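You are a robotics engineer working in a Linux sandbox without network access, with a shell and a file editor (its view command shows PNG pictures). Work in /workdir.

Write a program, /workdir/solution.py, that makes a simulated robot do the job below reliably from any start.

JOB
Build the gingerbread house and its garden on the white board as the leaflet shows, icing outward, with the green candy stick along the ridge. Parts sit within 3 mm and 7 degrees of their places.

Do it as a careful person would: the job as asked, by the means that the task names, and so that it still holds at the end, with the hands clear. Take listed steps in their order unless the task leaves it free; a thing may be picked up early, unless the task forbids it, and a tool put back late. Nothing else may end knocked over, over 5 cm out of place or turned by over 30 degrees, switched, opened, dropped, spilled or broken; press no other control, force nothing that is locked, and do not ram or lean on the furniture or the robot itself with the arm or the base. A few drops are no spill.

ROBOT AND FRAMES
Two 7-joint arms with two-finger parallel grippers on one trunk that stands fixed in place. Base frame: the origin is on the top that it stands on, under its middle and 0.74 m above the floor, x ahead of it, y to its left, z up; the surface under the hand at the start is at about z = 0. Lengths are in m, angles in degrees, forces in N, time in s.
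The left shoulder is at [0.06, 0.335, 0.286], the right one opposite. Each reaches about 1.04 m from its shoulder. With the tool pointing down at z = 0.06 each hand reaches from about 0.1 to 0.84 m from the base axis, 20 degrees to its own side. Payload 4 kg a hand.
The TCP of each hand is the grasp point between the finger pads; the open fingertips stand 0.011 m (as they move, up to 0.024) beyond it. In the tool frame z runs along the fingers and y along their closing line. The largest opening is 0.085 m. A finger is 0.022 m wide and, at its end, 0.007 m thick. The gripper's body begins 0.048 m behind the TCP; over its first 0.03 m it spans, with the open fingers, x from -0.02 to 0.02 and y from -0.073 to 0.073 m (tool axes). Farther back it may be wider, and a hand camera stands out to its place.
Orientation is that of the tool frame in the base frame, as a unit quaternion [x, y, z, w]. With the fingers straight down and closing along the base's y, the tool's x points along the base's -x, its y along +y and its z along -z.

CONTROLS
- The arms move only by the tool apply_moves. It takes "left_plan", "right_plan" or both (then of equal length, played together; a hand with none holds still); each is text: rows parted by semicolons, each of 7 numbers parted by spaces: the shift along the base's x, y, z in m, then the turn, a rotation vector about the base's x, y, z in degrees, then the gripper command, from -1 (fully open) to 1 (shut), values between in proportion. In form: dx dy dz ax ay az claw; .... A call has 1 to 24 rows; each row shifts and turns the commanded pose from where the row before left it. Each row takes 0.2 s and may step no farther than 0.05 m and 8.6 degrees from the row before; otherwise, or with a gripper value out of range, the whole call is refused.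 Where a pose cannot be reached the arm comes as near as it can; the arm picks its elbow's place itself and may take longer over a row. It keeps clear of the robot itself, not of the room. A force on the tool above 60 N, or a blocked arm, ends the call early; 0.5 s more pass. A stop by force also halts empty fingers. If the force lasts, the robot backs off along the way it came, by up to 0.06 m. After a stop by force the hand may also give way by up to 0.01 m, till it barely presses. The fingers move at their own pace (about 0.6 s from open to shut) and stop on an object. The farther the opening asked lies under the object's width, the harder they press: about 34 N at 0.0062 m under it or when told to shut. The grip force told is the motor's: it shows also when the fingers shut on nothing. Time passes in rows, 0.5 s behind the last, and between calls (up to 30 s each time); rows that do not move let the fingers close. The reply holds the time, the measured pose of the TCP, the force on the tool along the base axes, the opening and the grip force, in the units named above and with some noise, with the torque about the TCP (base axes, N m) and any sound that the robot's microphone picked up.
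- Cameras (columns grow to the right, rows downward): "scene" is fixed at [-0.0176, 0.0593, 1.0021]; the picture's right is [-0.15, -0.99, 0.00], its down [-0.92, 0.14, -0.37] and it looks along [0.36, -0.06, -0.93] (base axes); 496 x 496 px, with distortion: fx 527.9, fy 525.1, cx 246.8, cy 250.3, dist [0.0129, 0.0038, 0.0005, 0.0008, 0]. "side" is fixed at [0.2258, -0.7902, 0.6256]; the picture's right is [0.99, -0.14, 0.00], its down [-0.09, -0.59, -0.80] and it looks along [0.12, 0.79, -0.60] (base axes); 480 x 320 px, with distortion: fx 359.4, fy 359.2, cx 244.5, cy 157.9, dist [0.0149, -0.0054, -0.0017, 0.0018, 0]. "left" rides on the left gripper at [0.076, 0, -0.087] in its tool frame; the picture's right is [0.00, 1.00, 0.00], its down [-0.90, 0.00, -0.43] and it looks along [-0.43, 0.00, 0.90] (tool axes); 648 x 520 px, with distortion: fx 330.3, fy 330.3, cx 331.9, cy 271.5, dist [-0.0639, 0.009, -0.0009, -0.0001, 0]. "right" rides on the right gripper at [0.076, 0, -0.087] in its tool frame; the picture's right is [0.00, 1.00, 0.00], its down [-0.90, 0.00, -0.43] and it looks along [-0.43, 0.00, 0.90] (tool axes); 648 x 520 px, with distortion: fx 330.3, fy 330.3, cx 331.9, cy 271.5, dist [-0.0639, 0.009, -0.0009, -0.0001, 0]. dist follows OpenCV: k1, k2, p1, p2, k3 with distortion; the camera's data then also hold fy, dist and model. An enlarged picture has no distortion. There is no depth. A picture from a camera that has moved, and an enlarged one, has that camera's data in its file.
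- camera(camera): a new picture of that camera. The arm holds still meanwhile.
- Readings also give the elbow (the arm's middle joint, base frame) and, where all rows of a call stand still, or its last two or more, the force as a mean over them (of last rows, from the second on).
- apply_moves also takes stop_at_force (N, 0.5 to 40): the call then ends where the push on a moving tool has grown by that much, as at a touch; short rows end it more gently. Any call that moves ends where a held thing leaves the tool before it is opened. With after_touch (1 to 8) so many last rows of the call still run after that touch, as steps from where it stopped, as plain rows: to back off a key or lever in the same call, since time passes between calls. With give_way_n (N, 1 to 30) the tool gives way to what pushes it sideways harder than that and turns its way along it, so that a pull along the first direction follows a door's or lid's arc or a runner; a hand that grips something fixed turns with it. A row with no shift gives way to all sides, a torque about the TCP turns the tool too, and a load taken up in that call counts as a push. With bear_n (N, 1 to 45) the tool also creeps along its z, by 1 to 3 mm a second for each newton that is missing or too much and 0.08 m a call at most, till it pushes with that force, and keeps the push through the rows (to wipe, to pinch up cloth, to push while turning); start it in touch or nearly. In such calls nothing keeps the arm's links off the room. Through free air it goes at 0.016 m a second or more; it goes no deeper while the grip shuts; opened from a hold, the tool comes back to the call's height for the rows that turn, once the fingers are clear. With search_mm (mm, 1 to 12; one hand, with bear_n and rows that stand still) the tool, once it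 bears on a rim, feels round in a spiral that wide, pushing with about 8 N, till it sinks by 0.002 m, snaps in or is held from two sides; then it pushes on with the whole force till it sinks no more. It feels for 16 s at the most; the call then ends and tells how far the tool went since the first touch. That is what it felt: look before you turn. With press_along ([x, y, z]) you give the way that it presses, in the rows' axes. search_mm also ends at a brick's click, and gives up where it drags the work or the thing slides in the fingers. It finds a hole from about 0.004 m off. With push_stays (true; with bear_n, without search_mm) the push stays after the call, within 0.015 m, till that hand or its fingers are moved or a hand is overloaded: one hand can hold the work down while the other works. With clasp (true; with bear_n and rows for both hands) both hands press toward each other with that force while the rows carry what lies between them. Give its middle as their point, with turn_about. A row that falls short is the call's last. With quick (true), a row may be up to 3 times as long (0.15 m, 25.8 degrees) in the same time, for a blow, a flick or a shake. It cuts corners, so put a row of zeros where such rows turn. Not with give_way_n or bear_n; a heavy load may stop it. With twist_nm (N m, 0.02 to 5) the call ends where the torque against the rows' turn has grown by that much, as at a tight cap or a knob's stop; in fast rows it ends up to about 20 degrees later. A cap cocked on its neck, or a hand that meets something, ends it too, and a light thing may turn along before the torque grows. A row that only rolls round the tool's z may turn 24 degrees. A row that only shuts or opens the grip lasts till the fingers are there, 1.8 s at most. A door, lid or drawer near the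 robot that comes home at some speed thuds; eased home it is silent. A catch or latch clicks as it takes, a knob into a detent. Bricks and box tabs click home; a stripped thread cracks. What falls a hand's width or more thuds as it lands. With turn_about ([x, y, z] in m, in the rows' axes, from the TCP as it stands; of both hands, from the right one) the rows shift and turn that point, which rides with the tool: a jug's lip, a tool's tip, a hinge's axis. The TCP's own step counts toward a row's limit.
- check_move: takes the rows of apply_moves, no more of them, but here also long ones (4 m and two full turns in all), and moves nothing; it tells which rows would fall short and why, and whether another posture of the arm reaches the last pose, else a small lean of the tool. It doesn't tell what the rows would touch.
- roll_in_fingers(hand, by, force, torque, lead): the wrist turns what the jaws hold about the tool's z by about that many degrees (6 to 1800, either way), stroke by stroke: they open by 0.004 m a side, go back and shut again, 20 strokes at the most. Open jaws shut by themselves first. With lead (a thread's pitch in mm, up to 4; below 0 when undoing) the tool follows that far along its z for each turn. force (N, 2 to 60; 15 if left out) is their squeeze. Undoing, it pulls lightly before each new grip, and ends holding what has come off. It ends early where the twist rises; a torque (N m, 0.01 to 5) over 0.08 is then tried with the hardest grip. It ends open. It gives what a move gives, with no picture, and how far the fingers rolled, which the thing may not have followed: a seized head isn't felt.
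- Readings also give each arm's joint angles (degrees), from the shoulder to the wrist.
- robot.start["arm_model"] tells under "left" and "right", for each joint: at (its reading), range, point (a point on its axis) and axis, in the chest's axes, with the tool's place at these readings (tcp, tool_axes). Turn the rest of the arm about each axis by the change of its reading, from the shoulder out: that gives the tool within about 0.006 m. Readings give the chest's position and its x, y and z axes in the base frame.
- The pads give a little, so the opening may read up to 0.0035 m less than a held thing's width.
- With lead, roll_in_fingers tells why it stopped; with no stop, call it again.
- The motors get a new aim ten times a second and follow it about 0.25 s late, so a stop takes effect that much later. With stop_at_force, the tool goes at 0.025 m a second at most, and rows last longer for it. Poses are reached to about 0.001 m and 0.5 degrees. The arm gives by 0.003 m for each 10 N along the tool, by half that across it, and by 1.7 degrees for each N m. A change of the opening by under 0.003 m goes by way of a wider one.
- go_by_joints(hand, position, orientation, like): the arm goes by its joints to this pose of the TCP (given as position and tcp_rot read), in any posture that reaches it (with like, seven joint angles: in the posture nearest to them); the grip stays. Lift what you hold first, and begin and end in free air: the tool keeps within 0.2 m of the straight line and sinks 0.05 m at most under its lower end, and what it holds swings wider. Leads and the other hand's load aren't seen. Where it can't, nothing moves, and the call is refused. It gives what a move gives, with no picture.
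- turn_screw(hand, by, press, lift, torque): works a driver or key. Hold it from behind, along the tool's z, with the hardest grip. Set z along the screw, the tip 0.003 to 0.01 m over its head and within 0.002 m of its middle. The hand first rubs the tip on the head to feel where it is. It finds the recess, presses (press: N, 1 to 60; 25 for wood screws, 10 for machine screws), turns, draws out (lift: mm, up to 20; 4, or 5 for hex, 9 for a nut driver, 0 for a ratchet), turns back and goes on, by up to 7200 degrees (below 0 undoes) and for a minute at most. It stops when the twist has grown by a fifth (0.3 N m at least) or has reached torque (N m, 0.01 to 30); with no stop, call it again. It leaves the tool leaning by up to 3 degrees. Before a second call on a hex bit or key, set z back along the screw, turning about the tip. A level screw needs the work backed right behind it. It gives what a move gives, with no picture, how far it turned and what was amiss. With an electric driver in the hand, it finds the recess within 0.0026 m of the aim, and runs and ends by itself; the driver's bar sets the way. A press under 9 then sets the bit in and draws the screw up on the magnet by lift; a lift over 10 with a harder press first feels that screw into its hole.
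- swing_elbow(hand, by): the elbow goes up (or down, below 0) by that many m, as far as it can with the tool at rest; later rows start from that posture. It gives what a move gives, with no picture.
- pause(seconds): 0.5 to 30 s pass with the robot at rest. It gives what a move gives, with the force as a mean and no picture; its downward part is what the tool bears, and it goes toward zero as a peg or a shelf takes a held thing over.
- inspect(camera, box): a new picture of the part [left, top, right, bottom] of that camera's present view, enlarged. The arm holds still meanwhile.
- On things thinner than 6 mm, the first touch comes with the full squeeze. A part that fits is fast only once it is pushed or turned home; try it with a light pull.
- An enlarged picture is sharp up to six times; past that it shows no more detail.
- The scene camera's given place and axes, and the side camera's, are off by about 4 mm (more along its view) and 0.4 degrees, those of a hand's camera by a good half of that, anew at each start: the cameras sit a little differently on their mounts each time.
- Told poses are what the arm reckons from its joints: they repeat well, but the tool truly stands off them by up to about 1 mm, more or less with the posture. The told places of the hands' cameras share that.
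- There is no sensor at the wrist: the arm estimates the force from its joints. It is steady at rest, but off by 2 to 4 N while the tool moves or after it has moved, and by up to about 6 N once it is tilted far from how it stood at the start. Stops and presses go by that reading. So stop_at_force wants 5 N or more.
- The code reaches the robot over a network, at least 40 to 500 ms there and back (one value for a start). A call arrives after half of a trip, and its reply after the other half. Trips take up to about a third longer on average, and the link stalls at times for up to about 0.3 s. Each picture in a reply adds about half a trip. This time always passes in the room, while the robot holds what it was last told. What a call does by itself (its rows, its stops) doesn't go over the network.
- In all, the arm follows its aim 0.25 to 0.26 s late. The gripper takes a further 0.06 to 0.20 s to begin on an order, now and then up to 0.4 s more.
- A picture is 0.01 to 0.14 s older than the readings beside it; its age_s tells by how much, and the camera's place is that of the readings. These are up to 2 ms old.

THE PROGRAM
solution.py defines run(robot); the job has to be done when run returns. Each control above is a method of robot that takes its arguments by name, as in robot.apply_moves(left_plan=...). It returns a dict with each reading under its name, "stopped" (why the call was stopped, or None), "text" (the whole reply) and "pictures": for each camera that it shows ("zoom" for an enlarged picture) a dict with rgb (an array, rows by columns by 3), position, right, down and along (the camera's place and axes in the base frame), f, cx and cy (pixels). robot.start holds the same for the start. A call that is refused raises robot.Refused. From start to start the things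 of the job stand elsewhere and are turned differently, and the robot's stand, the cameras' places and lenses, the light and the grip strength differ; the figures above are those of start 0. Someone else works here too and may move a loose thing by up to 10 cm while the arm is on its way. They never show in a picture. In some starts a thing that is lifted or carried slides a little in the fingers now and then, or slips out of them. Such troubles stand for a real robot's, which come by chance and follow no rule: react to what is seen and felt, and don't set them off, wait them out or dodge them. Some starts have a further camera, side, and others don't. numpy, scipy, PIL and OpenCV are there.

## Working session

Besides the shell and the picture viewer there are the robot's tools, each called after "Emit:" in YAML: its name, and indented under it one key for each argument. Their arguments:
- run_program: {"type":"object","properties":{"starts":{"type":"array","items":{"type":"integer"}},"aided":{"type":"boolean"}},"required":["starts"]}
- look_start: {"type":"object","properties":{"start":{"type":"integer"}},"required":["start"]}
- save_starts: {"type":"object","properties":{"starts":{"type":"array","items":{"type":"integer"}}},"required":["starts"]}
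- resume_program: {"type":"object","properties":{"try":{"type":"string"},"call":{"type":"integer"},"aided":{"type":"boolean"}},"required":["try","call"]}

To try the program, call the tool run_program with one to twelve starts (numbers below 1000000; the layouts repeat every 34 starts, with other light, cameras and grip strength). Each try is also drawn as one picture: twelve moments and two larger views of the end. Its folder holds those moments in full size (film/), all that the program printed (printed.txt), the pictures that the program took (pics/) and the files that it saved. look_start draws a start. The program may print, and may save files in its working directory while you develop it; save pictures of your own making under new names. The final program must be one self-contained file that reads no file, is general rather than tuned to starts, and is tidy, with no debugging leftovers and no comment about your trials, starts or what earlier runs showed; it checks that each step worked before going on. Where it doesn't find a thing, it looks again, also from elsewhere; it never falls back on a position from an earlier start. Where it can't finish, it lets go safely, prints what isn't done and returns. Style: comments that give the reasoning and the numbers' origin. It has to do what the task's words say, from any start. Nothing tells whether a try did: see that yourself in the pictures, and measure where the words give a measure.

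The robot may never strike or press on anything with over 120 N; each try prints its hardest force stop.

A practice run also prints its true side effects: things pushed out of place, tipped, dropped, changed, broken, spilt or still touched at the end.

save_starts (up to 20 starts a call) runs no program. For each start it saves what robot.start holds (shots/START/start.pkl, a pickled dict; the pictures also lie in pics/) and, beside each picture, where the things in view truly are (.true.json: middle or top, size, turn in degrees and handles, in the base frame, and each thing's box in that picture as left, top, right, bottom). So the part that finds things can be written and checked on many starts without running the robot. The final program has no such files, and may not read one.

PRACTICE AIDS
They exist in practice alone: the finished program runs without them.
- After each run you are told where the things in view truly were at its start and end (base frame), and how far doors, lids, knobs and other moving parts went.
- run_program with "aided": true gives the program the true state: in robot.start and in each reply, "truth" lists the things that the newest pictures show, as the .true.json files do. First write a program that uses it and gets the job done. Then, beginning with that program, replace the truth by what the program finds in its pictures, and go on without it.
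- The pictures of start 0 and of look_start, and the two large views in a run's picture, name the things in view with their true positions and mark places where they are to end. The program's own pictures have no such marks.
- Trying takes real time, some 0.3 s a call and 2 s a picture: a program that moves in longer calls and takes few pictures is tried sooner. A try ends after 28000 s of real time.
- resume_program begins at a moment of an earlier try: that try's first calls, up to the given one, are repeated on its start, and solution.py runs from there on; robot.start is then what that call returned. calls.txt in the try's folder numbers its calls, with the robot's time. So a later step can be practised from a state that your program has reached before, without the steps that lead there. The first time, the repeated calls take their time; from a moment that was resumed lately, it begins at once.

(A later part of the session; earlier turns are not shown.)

```bash
cd /workdir && cat src/g_kit.py; sed -n 1,215p src/h_plan.py
```

```text
# ---------------------------------------------------------------- where the parts go, and how they can be held

class Seat:
    """A place for a part on a base (None: the table): its poses there (more than one if it is symmetric),
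    for how many mm it is guided on its way in, that way, and how far over its place it is let go."""

    def __init__(self, name, kind, poses, depth, way=(0, 0, -1), drop=0.0, base="board"):
        self.name, self.kind, self.poses, self.depth = name, kind, poses, depth
        self.way, self.drop, self.base = vec(*way), drop, base


def spun(T, count):
    return [T @ turn(z=360 * k / count) for k in range(count)]


HOUSE = shift(-25, 25)  # the middle of the house on the board
HOLE_DEPTH = 15
HOVER = 22  # a part is lined up this far before the point where its seat begins to guide it


def roof_seat(name, yaw):
    # The lugs are centred 54 mm down the slope, and the holes 36.7 mm over the roof's lower edge.
    slope = HOUSE @ turn(z=yaw) @ SLOPE
    lying = pose(vec((0, 0, -1), (1, 0, 0), (0, -1, 0)), (54 + 36.7, 0, PLATE))
    return Seat(name, "roof", [slope @ lying], 10, -slope[:3, 2])


# The stick lies in the groove between the roofs' upper edges, where there is no room for the fingers.
RIDGE = [HOUSE @ flat(0, 0, yaw, 111.5) @ turn(y=-90) @ shift(z=-65) for yaw in (90, -90)]

# The leaflet's steps in their order, in the board's frame; the front of the house looks along -y.
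STEPS = [
    [Seat("left wall", "wall", [flat(-65, 25, -90)], 10), Seat("right wall", "wall", [flat(15, 25, 90)], 10)],
    [Seat("window gable", "window gable", [flat(-25, 70, 180)], 59),
     Seat("door gable", "door gable", [flat(-25, -20, 0)], 59)],
    [Seat("door", "door", [flat(-25, -30, 0)], 10)],
    [Seat("tabbed tree half", "tabbed tree", spun(shift(86, 35), 2), 10)],
    [Seat("pointed tree half", "pointed tree", spun(flat(86, 35, 90), 2), 62)],
    [roof_seat("left roof", 180), roof_seat("right roof", 0)],
    [Seat("candy stick", "stick", RIDGE, 2, drop=4.5)],
    [Seat("left fence", "fence", spun(shift(-79, -82), 2), 10),
     Seat("right fence", "fence", spun(shift(29, -82), 2), 10)],
    [Seat("left cane", "cane", [flat(-55, -58, 180, -HOLE_DEPTH)], HOLE_DEPTH),
     Seat("right cane", "cane", [flat(5, -58, 0, -HOLE_DEPTH)], HOLE_DEPTH),
     Seat("lollipop", "lollipop", spun(shift(95, -60, -HOLE_DEPTH), 12), HOLE_DEPTH)],
]

ROUND = ("stick", "lollipop")  # their turn about their own axis means nothing
# How the candy lies on a level surface; the lollipop rests on its head and the end of its stick.
LYING = {"stick": [shift(65, 0, 5.5) @ turn(y=-90)], "lollipop": [shift(40, 0, 2.5) @ turn(y=-81)],
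         "cane": [shift(50, 0, 4) @ turn(y=-90) @ turn(z=roll) for roll in (90, -90)]}


def rack_seat(rack, kind, T):
    return Seat(f"its place in the {rack}", kind, [T], 18 if kind in LYING else 11, base=rack)


def openings_for(kind):
    """The slots and holes in which a part of this kind can stand."""
    corners, seats = SHAPES[kind].corners, []
    bottom = corners[:, 2].min()
    foot = np.abs(corners[corners[:, 2] < bottom + 5, 0]).max()
    for base in SLOTS:
        if kind in LYING:
            depth = HOLE_DEPTH if base == "board" else 18
            seats += [Seat(f"a hole of the {base}", kind, spun(shift(x, y, -depth), 8), depth, base=base)
                      for x, y, radius in HOLES[base] if 0 < radius - foot < 1]
        else:
            seats += [Seat(f"a slot of the {base}", kind, spun(flat(x, y, yaw, 0 if bottom < -5 else -11), 2), 11, base=base)
                      for x, y, yaw, half in SLOTS[base] if half > foot]
    return seats


class Grasp:
    """The tool's pose in a part's frame, the part's width there, and how much less it is liked than the best."""

    def __init__(self, T, width, cost):
        self.T, self.width, self.cost = T, width, cost

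    def opening(self, picking):
        return min(self.width + (11 if picking else 6), 85)


def grasps(middle, closing, angle, width, cost, beyond=10):
    """Fingers closing along the part's x or y, leaning by angle from its z, with their tips this far
    beyond middle. The camera can be on either side."""
    lean = turn(y=angle) if closing == "y" else turn(x=angle) @ turn(z=90)
    T = shift(*middle) @ lean @ DOWN @ shift(z=beyond - finger_tip(width))
    return [Grasp(T @ turn(z=yaw), width, cost) for yaw in (0, 180)]


def fan(middle, closing, angles, width, cost=0.0, beyond=10):
    """Upright is best: the arm reaches that most easily, and the pads then square the part's weight."""
    return [g for a in angles for g in grasps(middle, closing, a, width, cost + abs(a) / 50, beyond)]


def kit_grasps():
    leans, thick = (0, 15, -15, 30, -30, 45, -45, 60, -60), 2 * PLATE
    gables = fan((0, 0, 85), "y", leans, thick)
    for side in (1, -1):
        gables += fan((15 * side, 0, 72), "y", (30 * side, 45 * side, 60 * side), thick, 0.2)
    # The second roof can only be held where it overhangs a gable, with the lower finger clear of the first roof.
    roofs = fan((0, 0, 76), "y", leans, thick)
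    for x, z, angle in ((67, 30, 25), (67, 32, 30), (64, 45, 35), (61, 45, 40), (58, 50, 50), (58, 50, 60), (56, 55, 75)):
        for side in (1, -1):
            roofs += grasps((side * x, 0, z), "y", side * angle, thick, 0.4 + angle / 50 + (x - 58) / 8, 0)
    # No finger fits between the door and its gable, so the door goes in held by its two side edges.
    doors = fan((0, 0, 33), "y", leans, thick) + fan((0, 0, 22), "x", (0, -15, -30, -45), 32, 0.5, 4)
    for angle, z in itertools.product((12, 20, 30, 45), (14, 20)):
        # The pads' nearest corners end 2.2 mm before the gable.
        doors += grasps((0, 4.5 - 11 * np.cos(np.radians(angle)), z), "x", angle, 32, abs(angle - 20) / 50 + z / 100, 0)
    # The fingers must not reach the roofs beside the stick: their lowest corner is 5 mm under its axis.
    sticks = []
    for angle in (35, 45, 55, 70, 90):
        c, s = np.cos(np.radians(angle)), np.sin(np.radians(angle))
        sticks += grasps((0, 0, 78), "y", angle, 11, abs(angle - 50) / 40, (5 - 11 * c) / s)
    # The pads square a lollipop's stick, while its head can pivot between them. They stay 1 mm from the head,
    # and 1.5 mm over the table that it lies on.
    lollipops = []
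    for angle, twist in itertools.product((30, 45, 60, 75, 90, 105, 120, 135), (0, 35, -35)):
        lollipops += [Grasp(shift(z=67) @ turn(x=twist) @ g.T, 26, 1.5 + abs(twist) / 70)
                      for g in grasps((0, 0, 0), "y", angle, 26, 0, 5)]
    for angle, z, beyond in ((45, 31, 1), (52, 35, 2), (60, 38, 3), (68, 40, 4.5), (80, 41, 6), (120, 35, 6), (150, 20, 6)):
        lollipops += grasps((0, 0, z), "y", angle, 5, abs(angle - 60) / 30, beyond)
    # The roof leaves no room for a finger behind a cane, so it goes in held across its hook.
    canes = fan((11, 0, 71), "y", leans, 8) + fan((12.5, 0, 64), "x", (15, -15, 30, -30, 45, -45), 31, 0.3, 8)
    for side in (1, -1):
        canes += grasps((12.5, -6 * side, 64), "x", 4 * side, 31, 0.8, 8)
        # These leave 1.2 mm between the fingers and a table that the cane lies on.
        canes += [g for angle, beyond in ((45, -4.8), (60, -1.7), (90, 2.8))
                  for g in grasps((12.5, 0, 63), "x", angle * side, 31, 1.5, beyond)]
    return {
        # Off its middle, a wall leaves room for the knuckles beside the peak of the gable behind it.
        "wall": [g for x in (0, 26, -26) for g in fan((x, 0, 49), "y", leans, thick, abs(x) / 80)],
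        "door gable": gables, "window gable": gables, "roof": roofs, "door": doors,
        "stick": sticks, "lollipop": lollipops,
        # Off its middle, a fence leaves room for the fingers' links beside the roof.
        "fence": ([g for x, z in ((0, 22), (14, 26), (-14, 26)) for g in fan((x, 0, z), "y", leans, thick, abs(x) / 40)]
                  + fan((0, 0, 22), "x", (0, 20, -20, 35, -35), 56, 1.0, 8)),
        "tabbed tree": fan((0, 0, 48), "y", leans, thick),
        # The fingers come down onto the other half, which is 62 mm high.
        "pointed tree": (fan((0, 0, 64), "y", (0,), thick, 0, 0) + fan((0, 0, 65.5), "y", (15, -15), thick, 0.2, 0)
                         + fan((0, 0, 67.5), "y", (30, -30), thick, 0.4, 0)),
        "cane": canes,
    }


GRASPS = kit_grasps()
# ---------------------------------------------------------------- planning

HAND_CAMERA = shift(75.7, 0, -86.7) @ turn(z=90) @ turn(x=-25.5)  # its told place in the tool frame
HANDS_APART = 12
BACK = 60  # the fingers come in, and leave, straight along their own axis over this distance


class Arm:
    """What is known of one arm: its model, its last readings and what it holds."""

    def __init__(self, name, start):
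        chest = pose(np.array(start["chest axes"]).T, 1000 * np.array(start["chest position"]))
        self.name, self.chain, self.load = name, Chain(start["arm_model"][name], chest), None
        self.mount_error, self.bias, self.pictures = np.eye(4), np.zeros(3), 0
        self.claw, self.held_width = -1.0, 0.0
        self.read(start)
        x, y, z = self.chain.shoulder
        self.column = [span((x, y, 0), (x, y, z), 50), span((x, y, z), (x, y, z), 68)]
        # Parked, the hand hangs on the far side of its shoulder, above everything on the table.
        out = flat(x, y, 100 * np.sign(y)) @ shift(280, 0, 450)
        postures, _ = self.chain.postures(np.array([out @ turn(z=a) @ DOWN for a in range(0, 360, 10)]), (0,))
        self.parked = postures[np.abs(postures[:, [0, 2, 4, 6]]).sum(1).argmin()]

    def read(self, reply):
        def value(key):
            return np.array(reply[f"{self.name}_{key}"], float)
        self.T = pose(Rotation.from_quat(value("tcp_rot")).as_matrix(), 1000 * value("position") + self.bias)
        self.q, self.width, self.force = value("joint angles"), 1000 * float(value("gripper_width")), value("ft_force")
        self.grip = float(value("grasp_force"))

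    def follow(self, camera):
        """The told TCP and the told camera can disagree by 2 mm. All is measured by the camera, so that counts."""
        tool, self.pictures = camera @ inv(HAND_CAMERA), self.pictures + 1
        self.bias += (tool - self.T)[:3, 3] / min(self.pictures, 4)
        self.T = tool

    def body(self, q, width, load=None):
        """The solids of the gripper, its load and the two long links, and their poses in each posture."""
        T, points, axes = self.chain.forward(q)
        hand = gripper_boxes(width) + (load.boxes(load.local) if load else [])
        links = [span((0, -20, -self.chain.upper + 170), (0, 20, 0), 60), span((0, -12, 0), (0, 12, self.chain.fore), 55)]
        solids = Solids(hand + links)
        elbows = np.tile(np.eye(4), (len(T), 2, 1, 1))
        along = unit(np.diff(points[:, [1, 3, 5]], axis=1))
        hinge = np.broadcast_to(axes[:, 3:4], along.shape)
        elbows[..., :3, :] = np.stack([np.cross(hinge, along), hinge, along, np.broadcast_to(points[:, 3:4], along.shape)], 3)
        return solids, np.concatenate([T[:, None] @ solids.T[:-2], elbows @ solids.T[-2:]], 1)

    def boxes(self, q, margin=20):
        """The arm as the other one has to see it; the robot itself keeps some 20 mm between the two."""
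        solids, frames = self.body(q, self.width, self.load)
        return list(zip(frames[0], solids.half, solids.radius + margin))

    def spheres(self):
        """Balls along the arm, to tell where it hides the table from a camera."""
        points = self.chain.forward(self.q)[1][0]
        joints = [points[1] * (1, 1, 0), points[1], points[3], points[5], apply(self.T, vec(0, 0, -40))]
        return [(centre, 62) for a, b in zip(joints, joints[1:]) for centre in np.linspace(a, b, 14)]

    def gaps(self, q, fixed, width, load=None):
        solids, frames = self.body(q, width, load)
        return solids.gaps(frames, fixed)

    def easiest(self, tools, count):
        """Up to count postures for each of the tool poses, with the number of the pose that each reaches."""
        q, index = self.chain.postures(tools)
        order = np.lexsort((self.strain(q), index))
        order = order[np.arange(len(order)) - np.searchsorted(index[order], index[order]) < count]
        q, fine = self.chain.refine(q[order], tools[index[order]])
        fine &= self.chain.slack(q) > 5
        return q[fine], index[order][fine]

    def strain(self, q):
        """A cost for postures near a joint's limit, with the wrist straight or behind the post, or the elbow low."""
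        _, points, _ = self.chain.forward(q)
        hinge = unit(np.cross(points[:, 3] - points[:, 1], points[:, 5] - points[:, 1]))
        twisted = (np.abs(q[:, [0, 2, 4]]).max(1) - 110).clip(0) / 30 + (60 - points[:, 5, 0]).clip(0) / 100
        return ((20 - self.chain.slack(q)).clip(0) ** 2 / 100 + (25 - np.abs(q[:, 5])).clip(0) / 12
                + hinge[:, 2] ** 2 + twisted)


def travel(a, b):
    """A cost for going from posture a to posture b."""
    return (np.abs(a - b) * (1, 1, 1, 1, 1, 1, 0.5)).max(-1) / 250


class Stop:
    """One arm at one pose T of a part, with its postures before and after. There it takes the part,
    leaves it at a seat (in the pose place on the seat's base), or offers it to the other arm."""

    def __init__(self, task, arm, grasp, T, cost, before, after, seat=None, place=None):
        self.task, self.arm, self.grasp, self.T, self.seat, self.place = task, arm, grasp, T, seat, place
        self.cost, self.before, self.after = cost, before, after


def joined(picks, plans):
    """Puts each pick before the best of the plans that begin with the same arm and grasp.

    A plan is a cost and a list of stops. The result is sorted, the cheapest first.
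    """
    groups, found = {}, []
    for cost, stops in plans:
        groups.setdefault((stops[0].arm, stops[0].grasp), []).append((cost, stops[0].before, stops))
    groups = {key: [np.array(column) for column in list(zip(*group))[:2]] + [group] for key, group in groups.items()}
    for pick in picks:
        if (pick.arm, pick.grasp) in groups:
            costs, befores, group = groups[pick.arm, pick.grasp]
            costs = costs + travel(pick.after, befores) + pick.cost + pick.grasp.cost + travel(pick.arm.q, pick.before)
            found.append((costs.min(), [pick] + group[costs.argmin()][2]))
    return sorted(found, key=lambda plan: plan[0])


class Room:
    """The two arms, the things on the table and the parts of the kit."""

    def __init__(self, start):
        self.arms = [Arm(name, start) for name in HANDS]
        self.things, self.parts = {}, []
        self.setbacks = []  # tool poses at which an arm has failed; they are liked less from then on

    def other(self, arm):
        return self.arms[arm is self.arms[0]]

    def on(self, base):
        return [part for part in self.parts if part.base is base]

    def known(self):
        return list(self.things.values()) + [part for part in self.parts if not part.lost]

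    def furniture(self, *without):
        things = [t for t in self.known() if t not in without and t.base not in self.arms]
        return [TABLE] + POST + self.arms[0].column + self.arms[1].column + [b for t in things for b in t.boxes()]

    def frame(self, seat):
        return self.things[seat.base].T if seat.base else np.eye(4)

    def way_out(self, seat):
        """The straight step that frees a part from this seat, or from wherever it lies."""
        return -(seat.depth + HOVER) * self.frame(seat)[:3, :3] @ seat.way if seat else vec(0, 0, HOVER + 5)

    def stops(self, task, part, poses, choices, seat):
        """All ways to take a part from these poses, or to leave it there, with one of these grasps."""
        fixed, found = Solids(self.furniture(part)), []
        outs = [shift(*d) for d in np.linspace(0, self.way_out(seat), 4)]
        backs = [shift(z=-d) for d in (0, 6, 15, 30, BACK)]
        pairs = list(itertools.product(choices, poses))
        tools = np.array([T @ grasp.T for grasp, T in pairs])
        gaps = np.empty(len(pairs))
        for width in {grasp.width for grasp in choices}:
            these = np.flatnonzero([grasp.width == width for grasp, _ in pairs])
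            opening = pairs[these[0]][0].opening(task == "take")
            # The open fingers end where the shut ones will, and come back as they shut.
            sweeps = ((width, outs @ tools[these, None]), (opening, tools[these, None] @ backs))
            each = [(Solids(gripper_boxes(w)), T.reshape(-1, 1, 4, 4)) for w, T in sweeps]
            gaps[these] = np.hstack([s.gaps(T @ s.T, fixed, 6.0).reshape(len(these), -1) for s, T in each]).min(1)
        free = np.flatnonzero(gaps > 0.5)
        for arm in self.arms if len(free) else ():
            q, index = arm.easiest(tools[free], 3)
            index = free[index]
            (out, fine_out), (back, fine_back) = (arm.chain.refine(q, T, 5) for T in
                                                  (outs[-1] @ tools[index], tools[index] @ backs[-1]))
            ends = (back, q, out)
            costs = np.max([arm.strain(e) for e in ends], 0) + (4 - gaps[index]).clip(0) ** 2 / 8
            fine = fine_out & fine_back & (np.min([arm.chain.slack(e) for e in ends], 0) > 5) & (costs < 5)
            # The gripper was tried above; here it is the links' turn, and the other arm's.
            others = Solids(self.other(arm).boxes(self.other(arm).parked))
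            for e in ends:
                if fine.any():
                    solids, frames = arm.body(e[fine], 20)
                    links = Solids(list(zip(solids.T, solids.half, solids.radius))[-2:])
                    fine[fine] = np.minimum(links.gaps(frames[:, -2:], fixed), solids.gaps(frames, others)) > 0
            for T in (T for who, T in self.setbacks if who is arm):
                costs += 2 * (np.abs((tools[index] - T)[:, :3] * (100, 100, 100, 1)).max((1, 2)) < 15)
            before, after = (back, out) if task == "take" else (out, back)
            found += [Stop(task, arm, *pairs[index[k]], costs[k], before[k], after[k], seat) for k in np.flatnonzero(fine)]
        return found

    def picks(self, part, T, choices, seat):
        poses = [T]
        if part.kind in ROUND:
            poses = spun(T, 12) if abs(T[2, 2]) > 0.7 else [level(T) @ turn(z=roll) for roll in (0, 20, -20)]
        return self.stops("take", part, poses, choices, seat)

    def placings(self, part, seat, poses, choices):
        """Plans that consist of leaving the held part at the seat."""
        over = self.frame(seat) @ shift(*-seat.drop * seat.way)
        stops = self.stops("leave", part, [over @ T for T in poses], choices, seat)
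        for stop in stops:
            stop.place = inv(over) @ stop.T
        return [(stop.cost, [stop]) for stop in stops]

    def spare_seats(self, part):
        """Where a part can wait to be taken anew: in a free opening or, if it is candy, on the table."""
        seats = openings_for(part.kind)
        if part.kind in LYING:
            spots = np.array([shift(x, y, 0) for x, y, _ in grid(range(150, 520, 40), range(-520, 521, 40), [0])])
            room = Solids([span((0, 0, 0), (0, 0, 100))]).gaps(spots @ shift(z=50), Solids(self.furniture(part)[1:]), 150.0)
            for side in (1, -1):
                spot = spots[np.argmax(room - np.linalg.norm(spots[:, :2, 3] - (300, 200 * side), axis=1) / 4)]
                poses = [T @ lying for T in spun(spot, 8) for lying in LYING[part.kind]]
                seats.append(Seat("the table", part.kind, poses, 0, drop=2, base=None))
        own = Solids(part.boxes(np.eye(4)))
        for seat in seats:
            others = Solids(self.furniture(part, self.things.get(seat.base))[1:])
            seat.poses = [T for T in seat.poses if own.gaps(self.frame(seat) @ T @ own.T, others)[0] > 8]
        return [seat for seat in seats if seat.poses]

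    def regrasps(self, part, plans, choices):
        """Plans that leave the held part at a spare seat, from where one of the given plans takes it on."""
        found, needed = [], list({stops[0].grasp: None for _, stops in plans})
        for seat in self.spare_seats(part) if plans else ():
            for T in seat.poses[:1] if part.kind in ROUND and seat.base else seat.poses:
                for rest, stops in joined(self.picks(part, self.frame(seat) @ T, needed, seat), plans)[:1]:
                    poses = seat.poses if part.kind in ROUND and seat.base else [T]
                    rest += 3 if seat.base == "board" else 1
```

```bash
cd /workdir && sed -n 216,400p src/h_plan.py; cat src/i_hands.py
```

```text
                    found += [(cost + rest, first + stops) for cost, first in self.placings(part, seat, poses, choices)]
        return found

    def handovers(self, part, giver, grasp, plans):
        """Plans in which the other hand takes the part out of this one, in free air before the robot."""
        taker, found = self.other(giver), []
        plans = [plan for plan in plans if plan[1][0].arm is taker]
        best = {}
        for cost, stops in plans:
            best[stops[0].grasp] = min(best.get(stops[0].grasp, np.inf), cost + stops[0].grasp.cost)
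        giving = Solids([(grasp.T @ T, half, radius) for T, half, radius in gripper_boxes(grasp.opening(False))])
        fixed = Solids(self.furniture(part))
        for second in sorted(best, key=best.get):
            taking = Solids(gripper_boxes(second.opening(True)))
            ways = np.array([second.T @ shift(z=-d) for d in (0, 20, BACK)])
            if taking.gaps(ways[:, None] @ taking.T, giving).min() < HANDS_APART:
                continue
            # Each wrist is on its own arm's side; the pair can still turn about the line between the two.
            across = unit(second.T[:3, 2] - grasp.T[:3, 2]) * np.sign(giver.chain.shoulder[1])
            ahead = unit(np.cross(across, vec(0.3, 0.5, 0.8)))
            pair = inv(pose(np.c_[ahead, across, np.cross(ahead, across)], part.shape.middle))
            poses = np.array([flat(x, 0, yaw, 320) @ turn(y=pitch) @ pair
                              for x, yaw, pitch in grid((300, 400), (0, 30, -30), range(0, 360, 30))])
            (gives, i), (takes, j) = giver.easiest(poses @ grasp.T, 1), taker.easiest(poses @ second.T, 1)
            both, i, j = np.intersect1d(i, j, return_indices=True)
            gives, takes, poses = gives[i], takes[j], poses[both]
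            backs, fine = taker.chain.refine(takes, poses @ ways[-1], 5)
            costs = giver.strain(gives) + np.maximum(taker.strain(takes), taker.strain(backs)) + 1
            for k in np.argsort(costs)[:6]:
                solids, frames = giver.body(gives[k], grasp.width)
                obstacles = Solids(self.furniture(part) + list(zip(frames[0], solids.half, solids.radius)))
                if (fine[k] and solids.gaps(frames, fixed)[0] > 25
                        and taker.gaps(np.array([takes[k], backs[k]]), obstacles, second.width).min() > HANDS_APART):
                    offer = Stop("offer", giver, grasp, poses[k], 0, gives[k], gives[k])
                    take = Stop("take", taker, second, poses[k], costs[k], backs[k], takes[k])
                    found += [(cost, [offer] + stops) for cost, stops in joined([take], plans)]
                    break
            if len(found) == 3:
                break
        return found

    def plans(self, part, seat):
        """Ever longer plans that bring the part to the seat, as lists with the cheapest first."""
        choices = GRASPS[part.kind]
        if part.base in self.arms:
            arm, held = part.base, Grasp(inv(part.local), part.base.held_width, 0)
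            starts, first = [Stop("hold", arm, held, part.T, 0, arm.q, arm.q)], [held]
        else:
            starts = self.picks(part, part.T, choices, part.seat)
            first = list({stop.grasp: None for stop in starts})
        if not starts:
            return
        yield joined(starts, self.placings(part, seat, seat.poses, first))
        ends = self.placings(part, seat, seat.poses, choices)
        yield joined(starts, self.regrasps(part, ends, first))
        ends += self.regrasps(part, ends, choices)
        best = {(s.arm, s.grasp): None for s in sorted(starts, key=lambda s: s.cost + s.grasp.cost)}
        yield joined(starts, [plan for arm, grasp in list(best)[:6] for plan in self.handovers(part, arm, grasp, ends)])
        yield joined(starts, self.regrasps(part, ends, first))

    def passable(self, part, stops):
        """Whether there are free ways from each stop to the next."""
        postures, offer = {arm: arm.q for arm in self.arms}, None
        for stop in stops:
            arm, other = stop.arm, self.other(stop.arm)
            boxes = self.furniture(part) + other.boxes(offer.after if offer else other.parked)
            try:
                if stop.task == "take":
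                    self.route(arm, postures[arm], stop.before, stop.grasp.opening(True), None, boxes + part.boxes(stop.T))
                elif stop.task != "hold":
                    self.route(arm, postures[arm], stop.before, stop.grasp.width, Thing(part.kind, inv(stop.grasp.T)), boxes)
            except Failed:
                return False
            postures, offer = {arm: stop.after, other: other.parked}, stop if stop.task == "offer" else None
        return True

    def choose(self, parts, seat):
        """The best plan for filling the seat with one of these parts: its cost, the part and the stops.

        A longer plan is only looked for while the shorter ones are awkward.
        """
        options, searches = [], [(part, self.plans(part, seat)) for part in parts]
        for limit in (4, 7, 10, np.inf):
            options += [(cost, part, stops) for part, search in searches for cost, stops in next(search, [])[:5]]
            options.sort(key=lambda option: option[0])
            while options and options[0][0] < limit:
                if self.passable(*options[0][1:]):
                    return options[0]
                options.pop(0)
        raise Failed("no arm can take it to its place")

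    def order(self, seats):
        """The seats of one step, each with the parts to choose from.

        Of two like parts, the first one can be in the way of the second, so all four ways are tried.
        """
        pairs = [(seat, [part for part in self.parts if part.kind == seat.kind]) for seat in seats]
        if len(pairs[0][1]) != 2 or any(part.done or part.lost for part in pairs[0][1]):
            return pairs
        options = []
        for two_seats, parts in itertools.product(*(itertools.permutations(two) for two in (seats[:2], pairs[0][1]))):
            before = parts[0].local, parts[0].base
            try:
                cost = self.choose(parts[:1], two_seats[0])[0]
                parts[0].local, parts[0].base = two_seats[0].poses[0], self.things["board"]
                options.append((cost + self.choose(parts[1:], two_seats[1])[0], two_seats, parts))
            except Failed:
                pass
            parts[0].local, parts[0].base = before
        if options:
            _, two_seats, parts = min(options, key=lambda option: option[0])
            pairs[:2] = (two_seats[0], parts[:1]), (two_seats[1], parts)
        return pairs

    def route(self, arm, start, goal, width, load, boxes):
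        """Postures to pass, in straight lines of the joints, on a way from start to goal between the boxes."""
        fixed, ends = Solids(boxes), np.array([start, goal])
        tools = arm.chain.forward(ends)[0]
        end_gaps = arm.gaps(ends, fixed, width, load)

        def free(a, b):
            q = np.linspace(a, b, int(np.abs(a - b).max() / 1.5) + 3)
            # 20 mm of room on the way; less close to an end that has less itself.
            distances = np.linalg.norm(arm.chain.forward(q)[0][:, None, :3, 3] - tools[:, :3, 3], axis=2)
            needed = np.minimum((end_gaps - 1 + 0.1 * distances).min(1), 20)
            return (arm.gaps(q, fixed, width, load) >= needed).all()

        lifts = [shift(z=z) @ shift(*(-back * T[:3, 2])) @ T for T in tools
                 for z, back in ((50, 0), (110, 0), (180, 0), (0, 60), (80, 60))]
        q, good = arm.chain.refine(np.repeat(ends, 5, 0), np.array(lifts), 8)
        nodes, random = np.vstack([ends, q[good & (arm.chain.slack(q) > 3)]]), np.random.default_rng(0)
        blocked, passed = set(), set()
        for spread in (0, 20, 40, 60, 90):
            if spread:
                more = ends[0] + random.random((60, 1)) * (ends[1] - ends[0]) + random.normal(0, spread, (60, 7)) * 0.6
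                more = more[(arm.chain.slack(more) > 5) & (arm.chain.forward(more)[0][:, 2, 3] < 550)]
                nodes = np.vstack([nodes, more[arm.gaps(more, fixed, width, load) > 20]]) if len(more) else nodes
            lengths = np.abs(nodes[:, None] - nodes).max(2) + np.linalg.norm(nodes[:, None] - nodes, axis=2) + 10
            for edge in blocked:
                lengths[edge] = lengths[edge[::-1]] = 0
            for _ in range(150):
                before = dijkstra(lengths, indices=1, return_predecessors=True)[1]
                if before[0] < 0:
                    break
                path = [0]
                while path[-1] != 1:
                    path.append(before[path[-1]])
                for edge in zip(path, path[1:]):
                    if edge not in passed and not free(*nodes[list(edge)]):
                        blocked.add(edge)
                        lengths[edge] = lengths[edge[::-1]] = 0
                        break
                    passed.add(edge)
                else:
                    return nodes[path]
        raise Failed(f"no free way for the {arm.name} arm")

    def viewpoints(self, arm, points, distance, tilts, liking=None, without=()):
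        """Postures from which the hand's camera sees the points past its fingers, with their costs, the best first.

        liking rates the directions of sight from 0 to 1.
        """
        target, other = points.mean(0), self.other(arm)
        back = shift(*-(HAND_CAMERA[:3, 3] + distance * unit(vec(-0.25, 0, 1))))
        tools = np.array([flat(*target[:2], yaw, target[2]) @ turn(y=tilt) @ DOWN @ back
                          for yaw in range(0, 360, 20) for tilt in tilts])
        eyes, posture = (tools @ HAND_CAMERA)[:, :3, 3], other.q if other.load else other.parked
        # The lines of sight end a little short, so that a thing doesn't hide its own points.
        starts, ends = np.repeat(eyes, len(points), 0), np.tile(points, (len(eyes), 1))
        hidden = Solids(self.furniture(*without) + other.boxes(posture, 0)).crossed(starts, ends + 12 * unit(starts - ends))
        merits = (1 - hidden.reshape(len(eyes), -1).mean(1)) * (liking(unit(target - eyes)) if liking else 1)
        q, index = arm.easiest(tools, 2)
        if not len(q):
            return []
        fine = arm.gaps(q, Solids(self.furniture() + other.boxes(posture)), 60, arm.load) > 25
        costs = arm.strain(q) + travel(arm.q, q) + 6 * (1 - merits[index])
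        return [(costs[k], q[k]) for k in np.argsort(costs) if fine[k]]


def level(T):
    """The same lying round part, rolled about its axis so that its x points upward."""
    y = unit(np.cross(T[:3, 2], (0, 0, 1)))
    return pose(np.c_[np.cross(y, T[:3, 2]), y, T[:3, 2]], T[:3, 3])
# ---------------------------------------------------------------- moving and looking

FINE = (2.5, 1.2, 0.7, 0.5)  # the rounds of a fit that starts within some 3 mm
COARSE = (8, 4, 2, 1, 0.6)


class Hands:
    """The robot's controls, with the room's model kept up to date."""

    def __init__(self, robot):
        self.robot, self.room = robot, Room(robot.start)
        self.scene_shift, self.squeezes = np.eye(4), {}

    def call(self, control, **arguments):
        reply = getattr(self.robot, control)(**arguments)
        for arm in self.room.arms:
            if arm.name + "_position" in reply:
                arm.read(reply)
        for arm in self.room.arms:
            if arm.load and (arm.grip < 2 or arm.width < arm.held_width - 2.5):
                arm.load.lose()
                arm.load = None
                raise Failed("it slipped out of the fingers")
        return reply

    @staticmethod
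    def plan(arm, poses):
        rows = [np.r_[step(a, b) * (0.001, 0.001, 0.001, 1, 1, 1), arm.claw] for a, b in zip(poses, poses[1:])]
        return {arm.name + "_plan": ";".join(" ".join(f"{value:.5f}" for value in row) for row in rows)}

    def play(self, arm, poses, **options):
        """Goes through the poses, a row each; tells why it stopped, if it did."""
        for k in range(0, len(poses) - 1, 24):
            stopped = self.call("apply_moves", **self.plan(arm, poses[k:k + 25]), **options)["stopped"]
            if stopped:
                return stopped
        return None

    def slide(self, arm, *targets, pace=20.0, **options):
        """Goes in straight lines, pace mm a row. Steps count from the measured pose, so errors don't add up."""
        poses = [arm.T]
        for target in targets:
            start, (distance, angle) = poses[-1], apart(poses[-1], target)
            count = int(max(distance / pace, angle / 5)) + 1
            poses += [moved(start, step(start, target) * (k + 1) / count) for k in range(count)]
        return self.play(arm, poses, **options)

    def fingers(self, arm, opening):
        arm.claw = 1 - 2 * opening / 85
        self.play(arm, [arm.T, arm.T])

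    def grip(self, arm, width):
        """Closes on a thing this wide with 10 to 17 N; from 21 N on, the edges of gingerbread and candy give.

        The force follows from how far under the width the fingers are sent, in steps of 1 mm.
        """
        for _ in range(3):
            under = self.squeezes.setdefault(width, 4)
            self.fingers(arm, round(width) - under)
            print(" grip", width, under, round(arm.width, 1), arm.grip)
            if not width - 3.5 < arm.width < width + 2 or arm.grip < 1:
                return False
            if arm.grip > 10 or under >= round(width):
                return True
            more = int(np.clip((14 - arm.grip) * (under - 1.5) / arm.grip, 1, 3))
            self.squeezes[width] = min(under + more, round(width))
            self.fingers(arm, min(width + 4, 85))
        return False

    def back_off(self, arm):
        """Draws the open fingers straight back, slowly while they are beside the part."""
        self.slide(arm, arm.T @ shift(z=-10), arm.T @ shift(z=-BACK), pace=12)

    def reaches(self, arm, poses):
        """Asks the robot whether it can follow these poses from where it is."""
        chosen = [poses[k] for k in np.unique(np.linspace(0, len(poses) - 1, 25).round().astype(int))]
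        try:
            return not self.call("check_move", **self.plan(arm, chosen)).get(f"{arm.name} hand would fall short")
        except self.robot.Refused:
            return False

    def by_joints(self, arm, goal):
        """In pieces of at most 50 degrees, so that the tool stays near the way that was found free."""
        for q in np.linspace(arm.q, goal, int(np.abs(goal - arm.q).max() / 50) + 2)[1:]:
            T = arm.chain.forward(q)[0][0]
            try:
                reply = self.call("go_by_joints", hand=arm.name, position=(T[:3, 3] / 1000).tolist(),
                                  orientation=Rotation.from_matrix(T[:3, :3]).as_quat().tolist(), like=q.tolist())
            except self.robot.Refused as refusal:
                raise Failed(f"the {arm.name} arm refused its way: {refusal}")
            if reply["stopped"]:
                raise Failed(f"the {arm.name} arm was stopped: {reply['stopped']}")

    def travel(self, arm, goal, opening=None, boxes=None):
        """Takes the arm to a posture on a free way. The other one is parked first, unless it holds something."""
        other = self.room.other(arm)
        if goal is not arm.parked and not other.load:
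            self.park(other)
        if opening and opening < arm.width - 2:
            self.fingers(arm, opening)
        way = self.room.route(arm, arm.q, goal, arm.width, arm.load, (boxes or self.room.furniture()) + other.boxes(other.q))

        # Rows are much faster than go_by_joints. Each leg starts and ends slowly, so no corner is cut.
        postures = [arm.q]
        for a, b in zip(way, way[1:]):
            tools = arm.chain.forward(np.linspace(a, b, 21))[0]
            distance, angle = 20 * np.max([apart(*pair) for pair in zip(tools, tools[1:])], 0)
            count = int(1.3 * max(distance / 48, angle / 8.2)) + 2
            part = np.arange(1, count + 1) / count
            postures += list(a + (part - 0.28 * np.sin(2 * np.pi * part) / (2 * np.pi))[:, None] * (b - a))
        poses = list(arm.chain.forward(np.array(postures))[0])
        if self.reaches(arm, poses):
            stopped = self.play(arm, poses)
            if stopped:
                raise Failed(f"the {arm.name} arm was stopped: {stopped}")
        else:
            for q in way[1:]:
                self.by_joints(arm, q)
        if not near(arm.T, poses[-1], 8, 3):
            raise Failed(f"the {arm.name} arm fell short")
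        if opening and opening > arm.width + 1:
            self.fingers(arm, opening)

    def park(self, arm, boxes=None):
        if not near(arm.T, arm.chain.forward(arm.parked)[0][0], 20, 10):
            self.travel(arm, arm.parked, boxes=boxes)

    def look(self, source, box=None):
        """A picture from an arm's camera or from a named one; enlarged, if a box is given."""
        name = source if isinstance(source, str) else source.name
        reply = self.call("camera", camera=name) if box is None else self.call("inspect", camera=name, box=box)
        view = View(reply["pictures"][name if box is None else "zoom"], source)
        if view.arm:
            source.follow(view.T)
            view.T, view.tool, view.width = view.T @ source.mount_error, source.T, source.width
        elif name == "scene":
            view.T = self.scene_shift @ view.T
        return view

    def closer(self, view, centre, radius):
        """An enlarged picture of a ball of this radius, by the camera that took the plain view."""
        seen = apply(inv(view.T), centre)
        half = np.minimum(view.f * radius / seen[2] * view.size / view.size[1], view.size / 2)
        middle = np.clip(view.pixels(seen), half, view.size - half)
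        return self.look(view.source, [int(value) for value in np.r_[middle - half, middle + half]])

    def visit(self, arms, points, distance, tilts=(0, 15, 30), **wishes):
        """A picture of the points from the camera of one of these arms."""
        options = [(cost, arm, q) for arm in arms
                   for cost, q in self.room.viewpoints(arm, points, distance, tilts, **wishes)[:3]]
        for _, arm, q in sorted(options, key=lambda option: option[0]):
            loads = [a.load for a in self.room.arms]
            try:
                self.travel(arm, q)
                return self.look(arm)
            except Failed as trouble:
                if loads != [a.load for a in self.room.arms]:
                    raise
                print(trouble)
        raise Failed("no arm finds a place to look from")

    def fit(self, views, loose, widths, calibrate=None):
        """Fits things to the views and leaves them where they fit best.

        loose lists a thing, a frame on its base, and how far it may shift along and turn about that
        frame's axes (sigmas). With calibrate, that arm's camera is fitted too, by its finger pads.
        """
        things, known = [thing for thing, _, _ in loose], self.room.known()
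        tracked = things + [t for t in known if t.base in things and t not in things]
        rest = [t for t in known if t not in tracked]
        before = [thing.local for thing in things]
        grippers = [[(shape(v.width), v.tool) for shape in (finger_pads, finger_bodies)] if v.arm else [] for v in views]
        for view, bodies in zip(views, grippers):
            bodies += [(gripper_shape(arm.width), arm.T) for arm in self.room.arms if arm.load and arm is not view.arm]

        def scene(x, k):
            for i, (thing, frame, _) in enumerate(loose):
                thing.local = frame @ small(x[6 * i:6 * i + 6]) @ inv(frame) @ before[i]
            seen = inv(views[k].T @ small(x[-6:]) if calibrate else views[k].T)
            bodies = [(t.shape, t.T) for t in tracked] + grippers[k] + [(t.shape, t.T) for t in rest]
            return [(shape, seen @ T) for shape, T in bodies]

        # A hand's camera sits about 2 mm and 0.25 degrees off its told place.
        sigma = np.concatenate([s for _, _, s in loose] + [(2, 2, 2, 0.3, 0.3, 0.3)] * bool(calibrate))
        fit = Fit(views, scene, len(tracked) + bool(calibrate), np.maximum(sigma, 1e-3), widths)
        scene(fit.x, 0)
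        fit.of = {thing: fit.support(k) for k, thing in enumerate(tracked)}
        if calibrate:
            calibrate.mount_error = calibrate.mount_error @ small(fit.x[-6:])
        return fit

    def refit(self, views, loose, least, starts=(), widths=FINE):
        """Fits one thing from its present pose and, while that isn't convincing, from these others too.

        Tells the best support. If that is under least, the thing is left as it was.
        """
        thing, tries = loose[0], []
        before = thing.local
        for start in [before, *starts]:
            thing.local = start
            tries.append((self.fit(views, [loose], widths).of[thing], thing.local))
            if tries[-1][0][0] > 0.92:
                break
        # A few stray millimetres of edge prove nothing.
        support, best = max(((share * min(length / 25, 1), T) for (share, length), T in tries), key=lambda t: t[0])
        print("  refit", thing.kind, [round(t[0][0], 2) for t in tries], round(tries[0][0][1]), step(before, best).round(1))
        thing.local = best if support >= least else before
        return support
```

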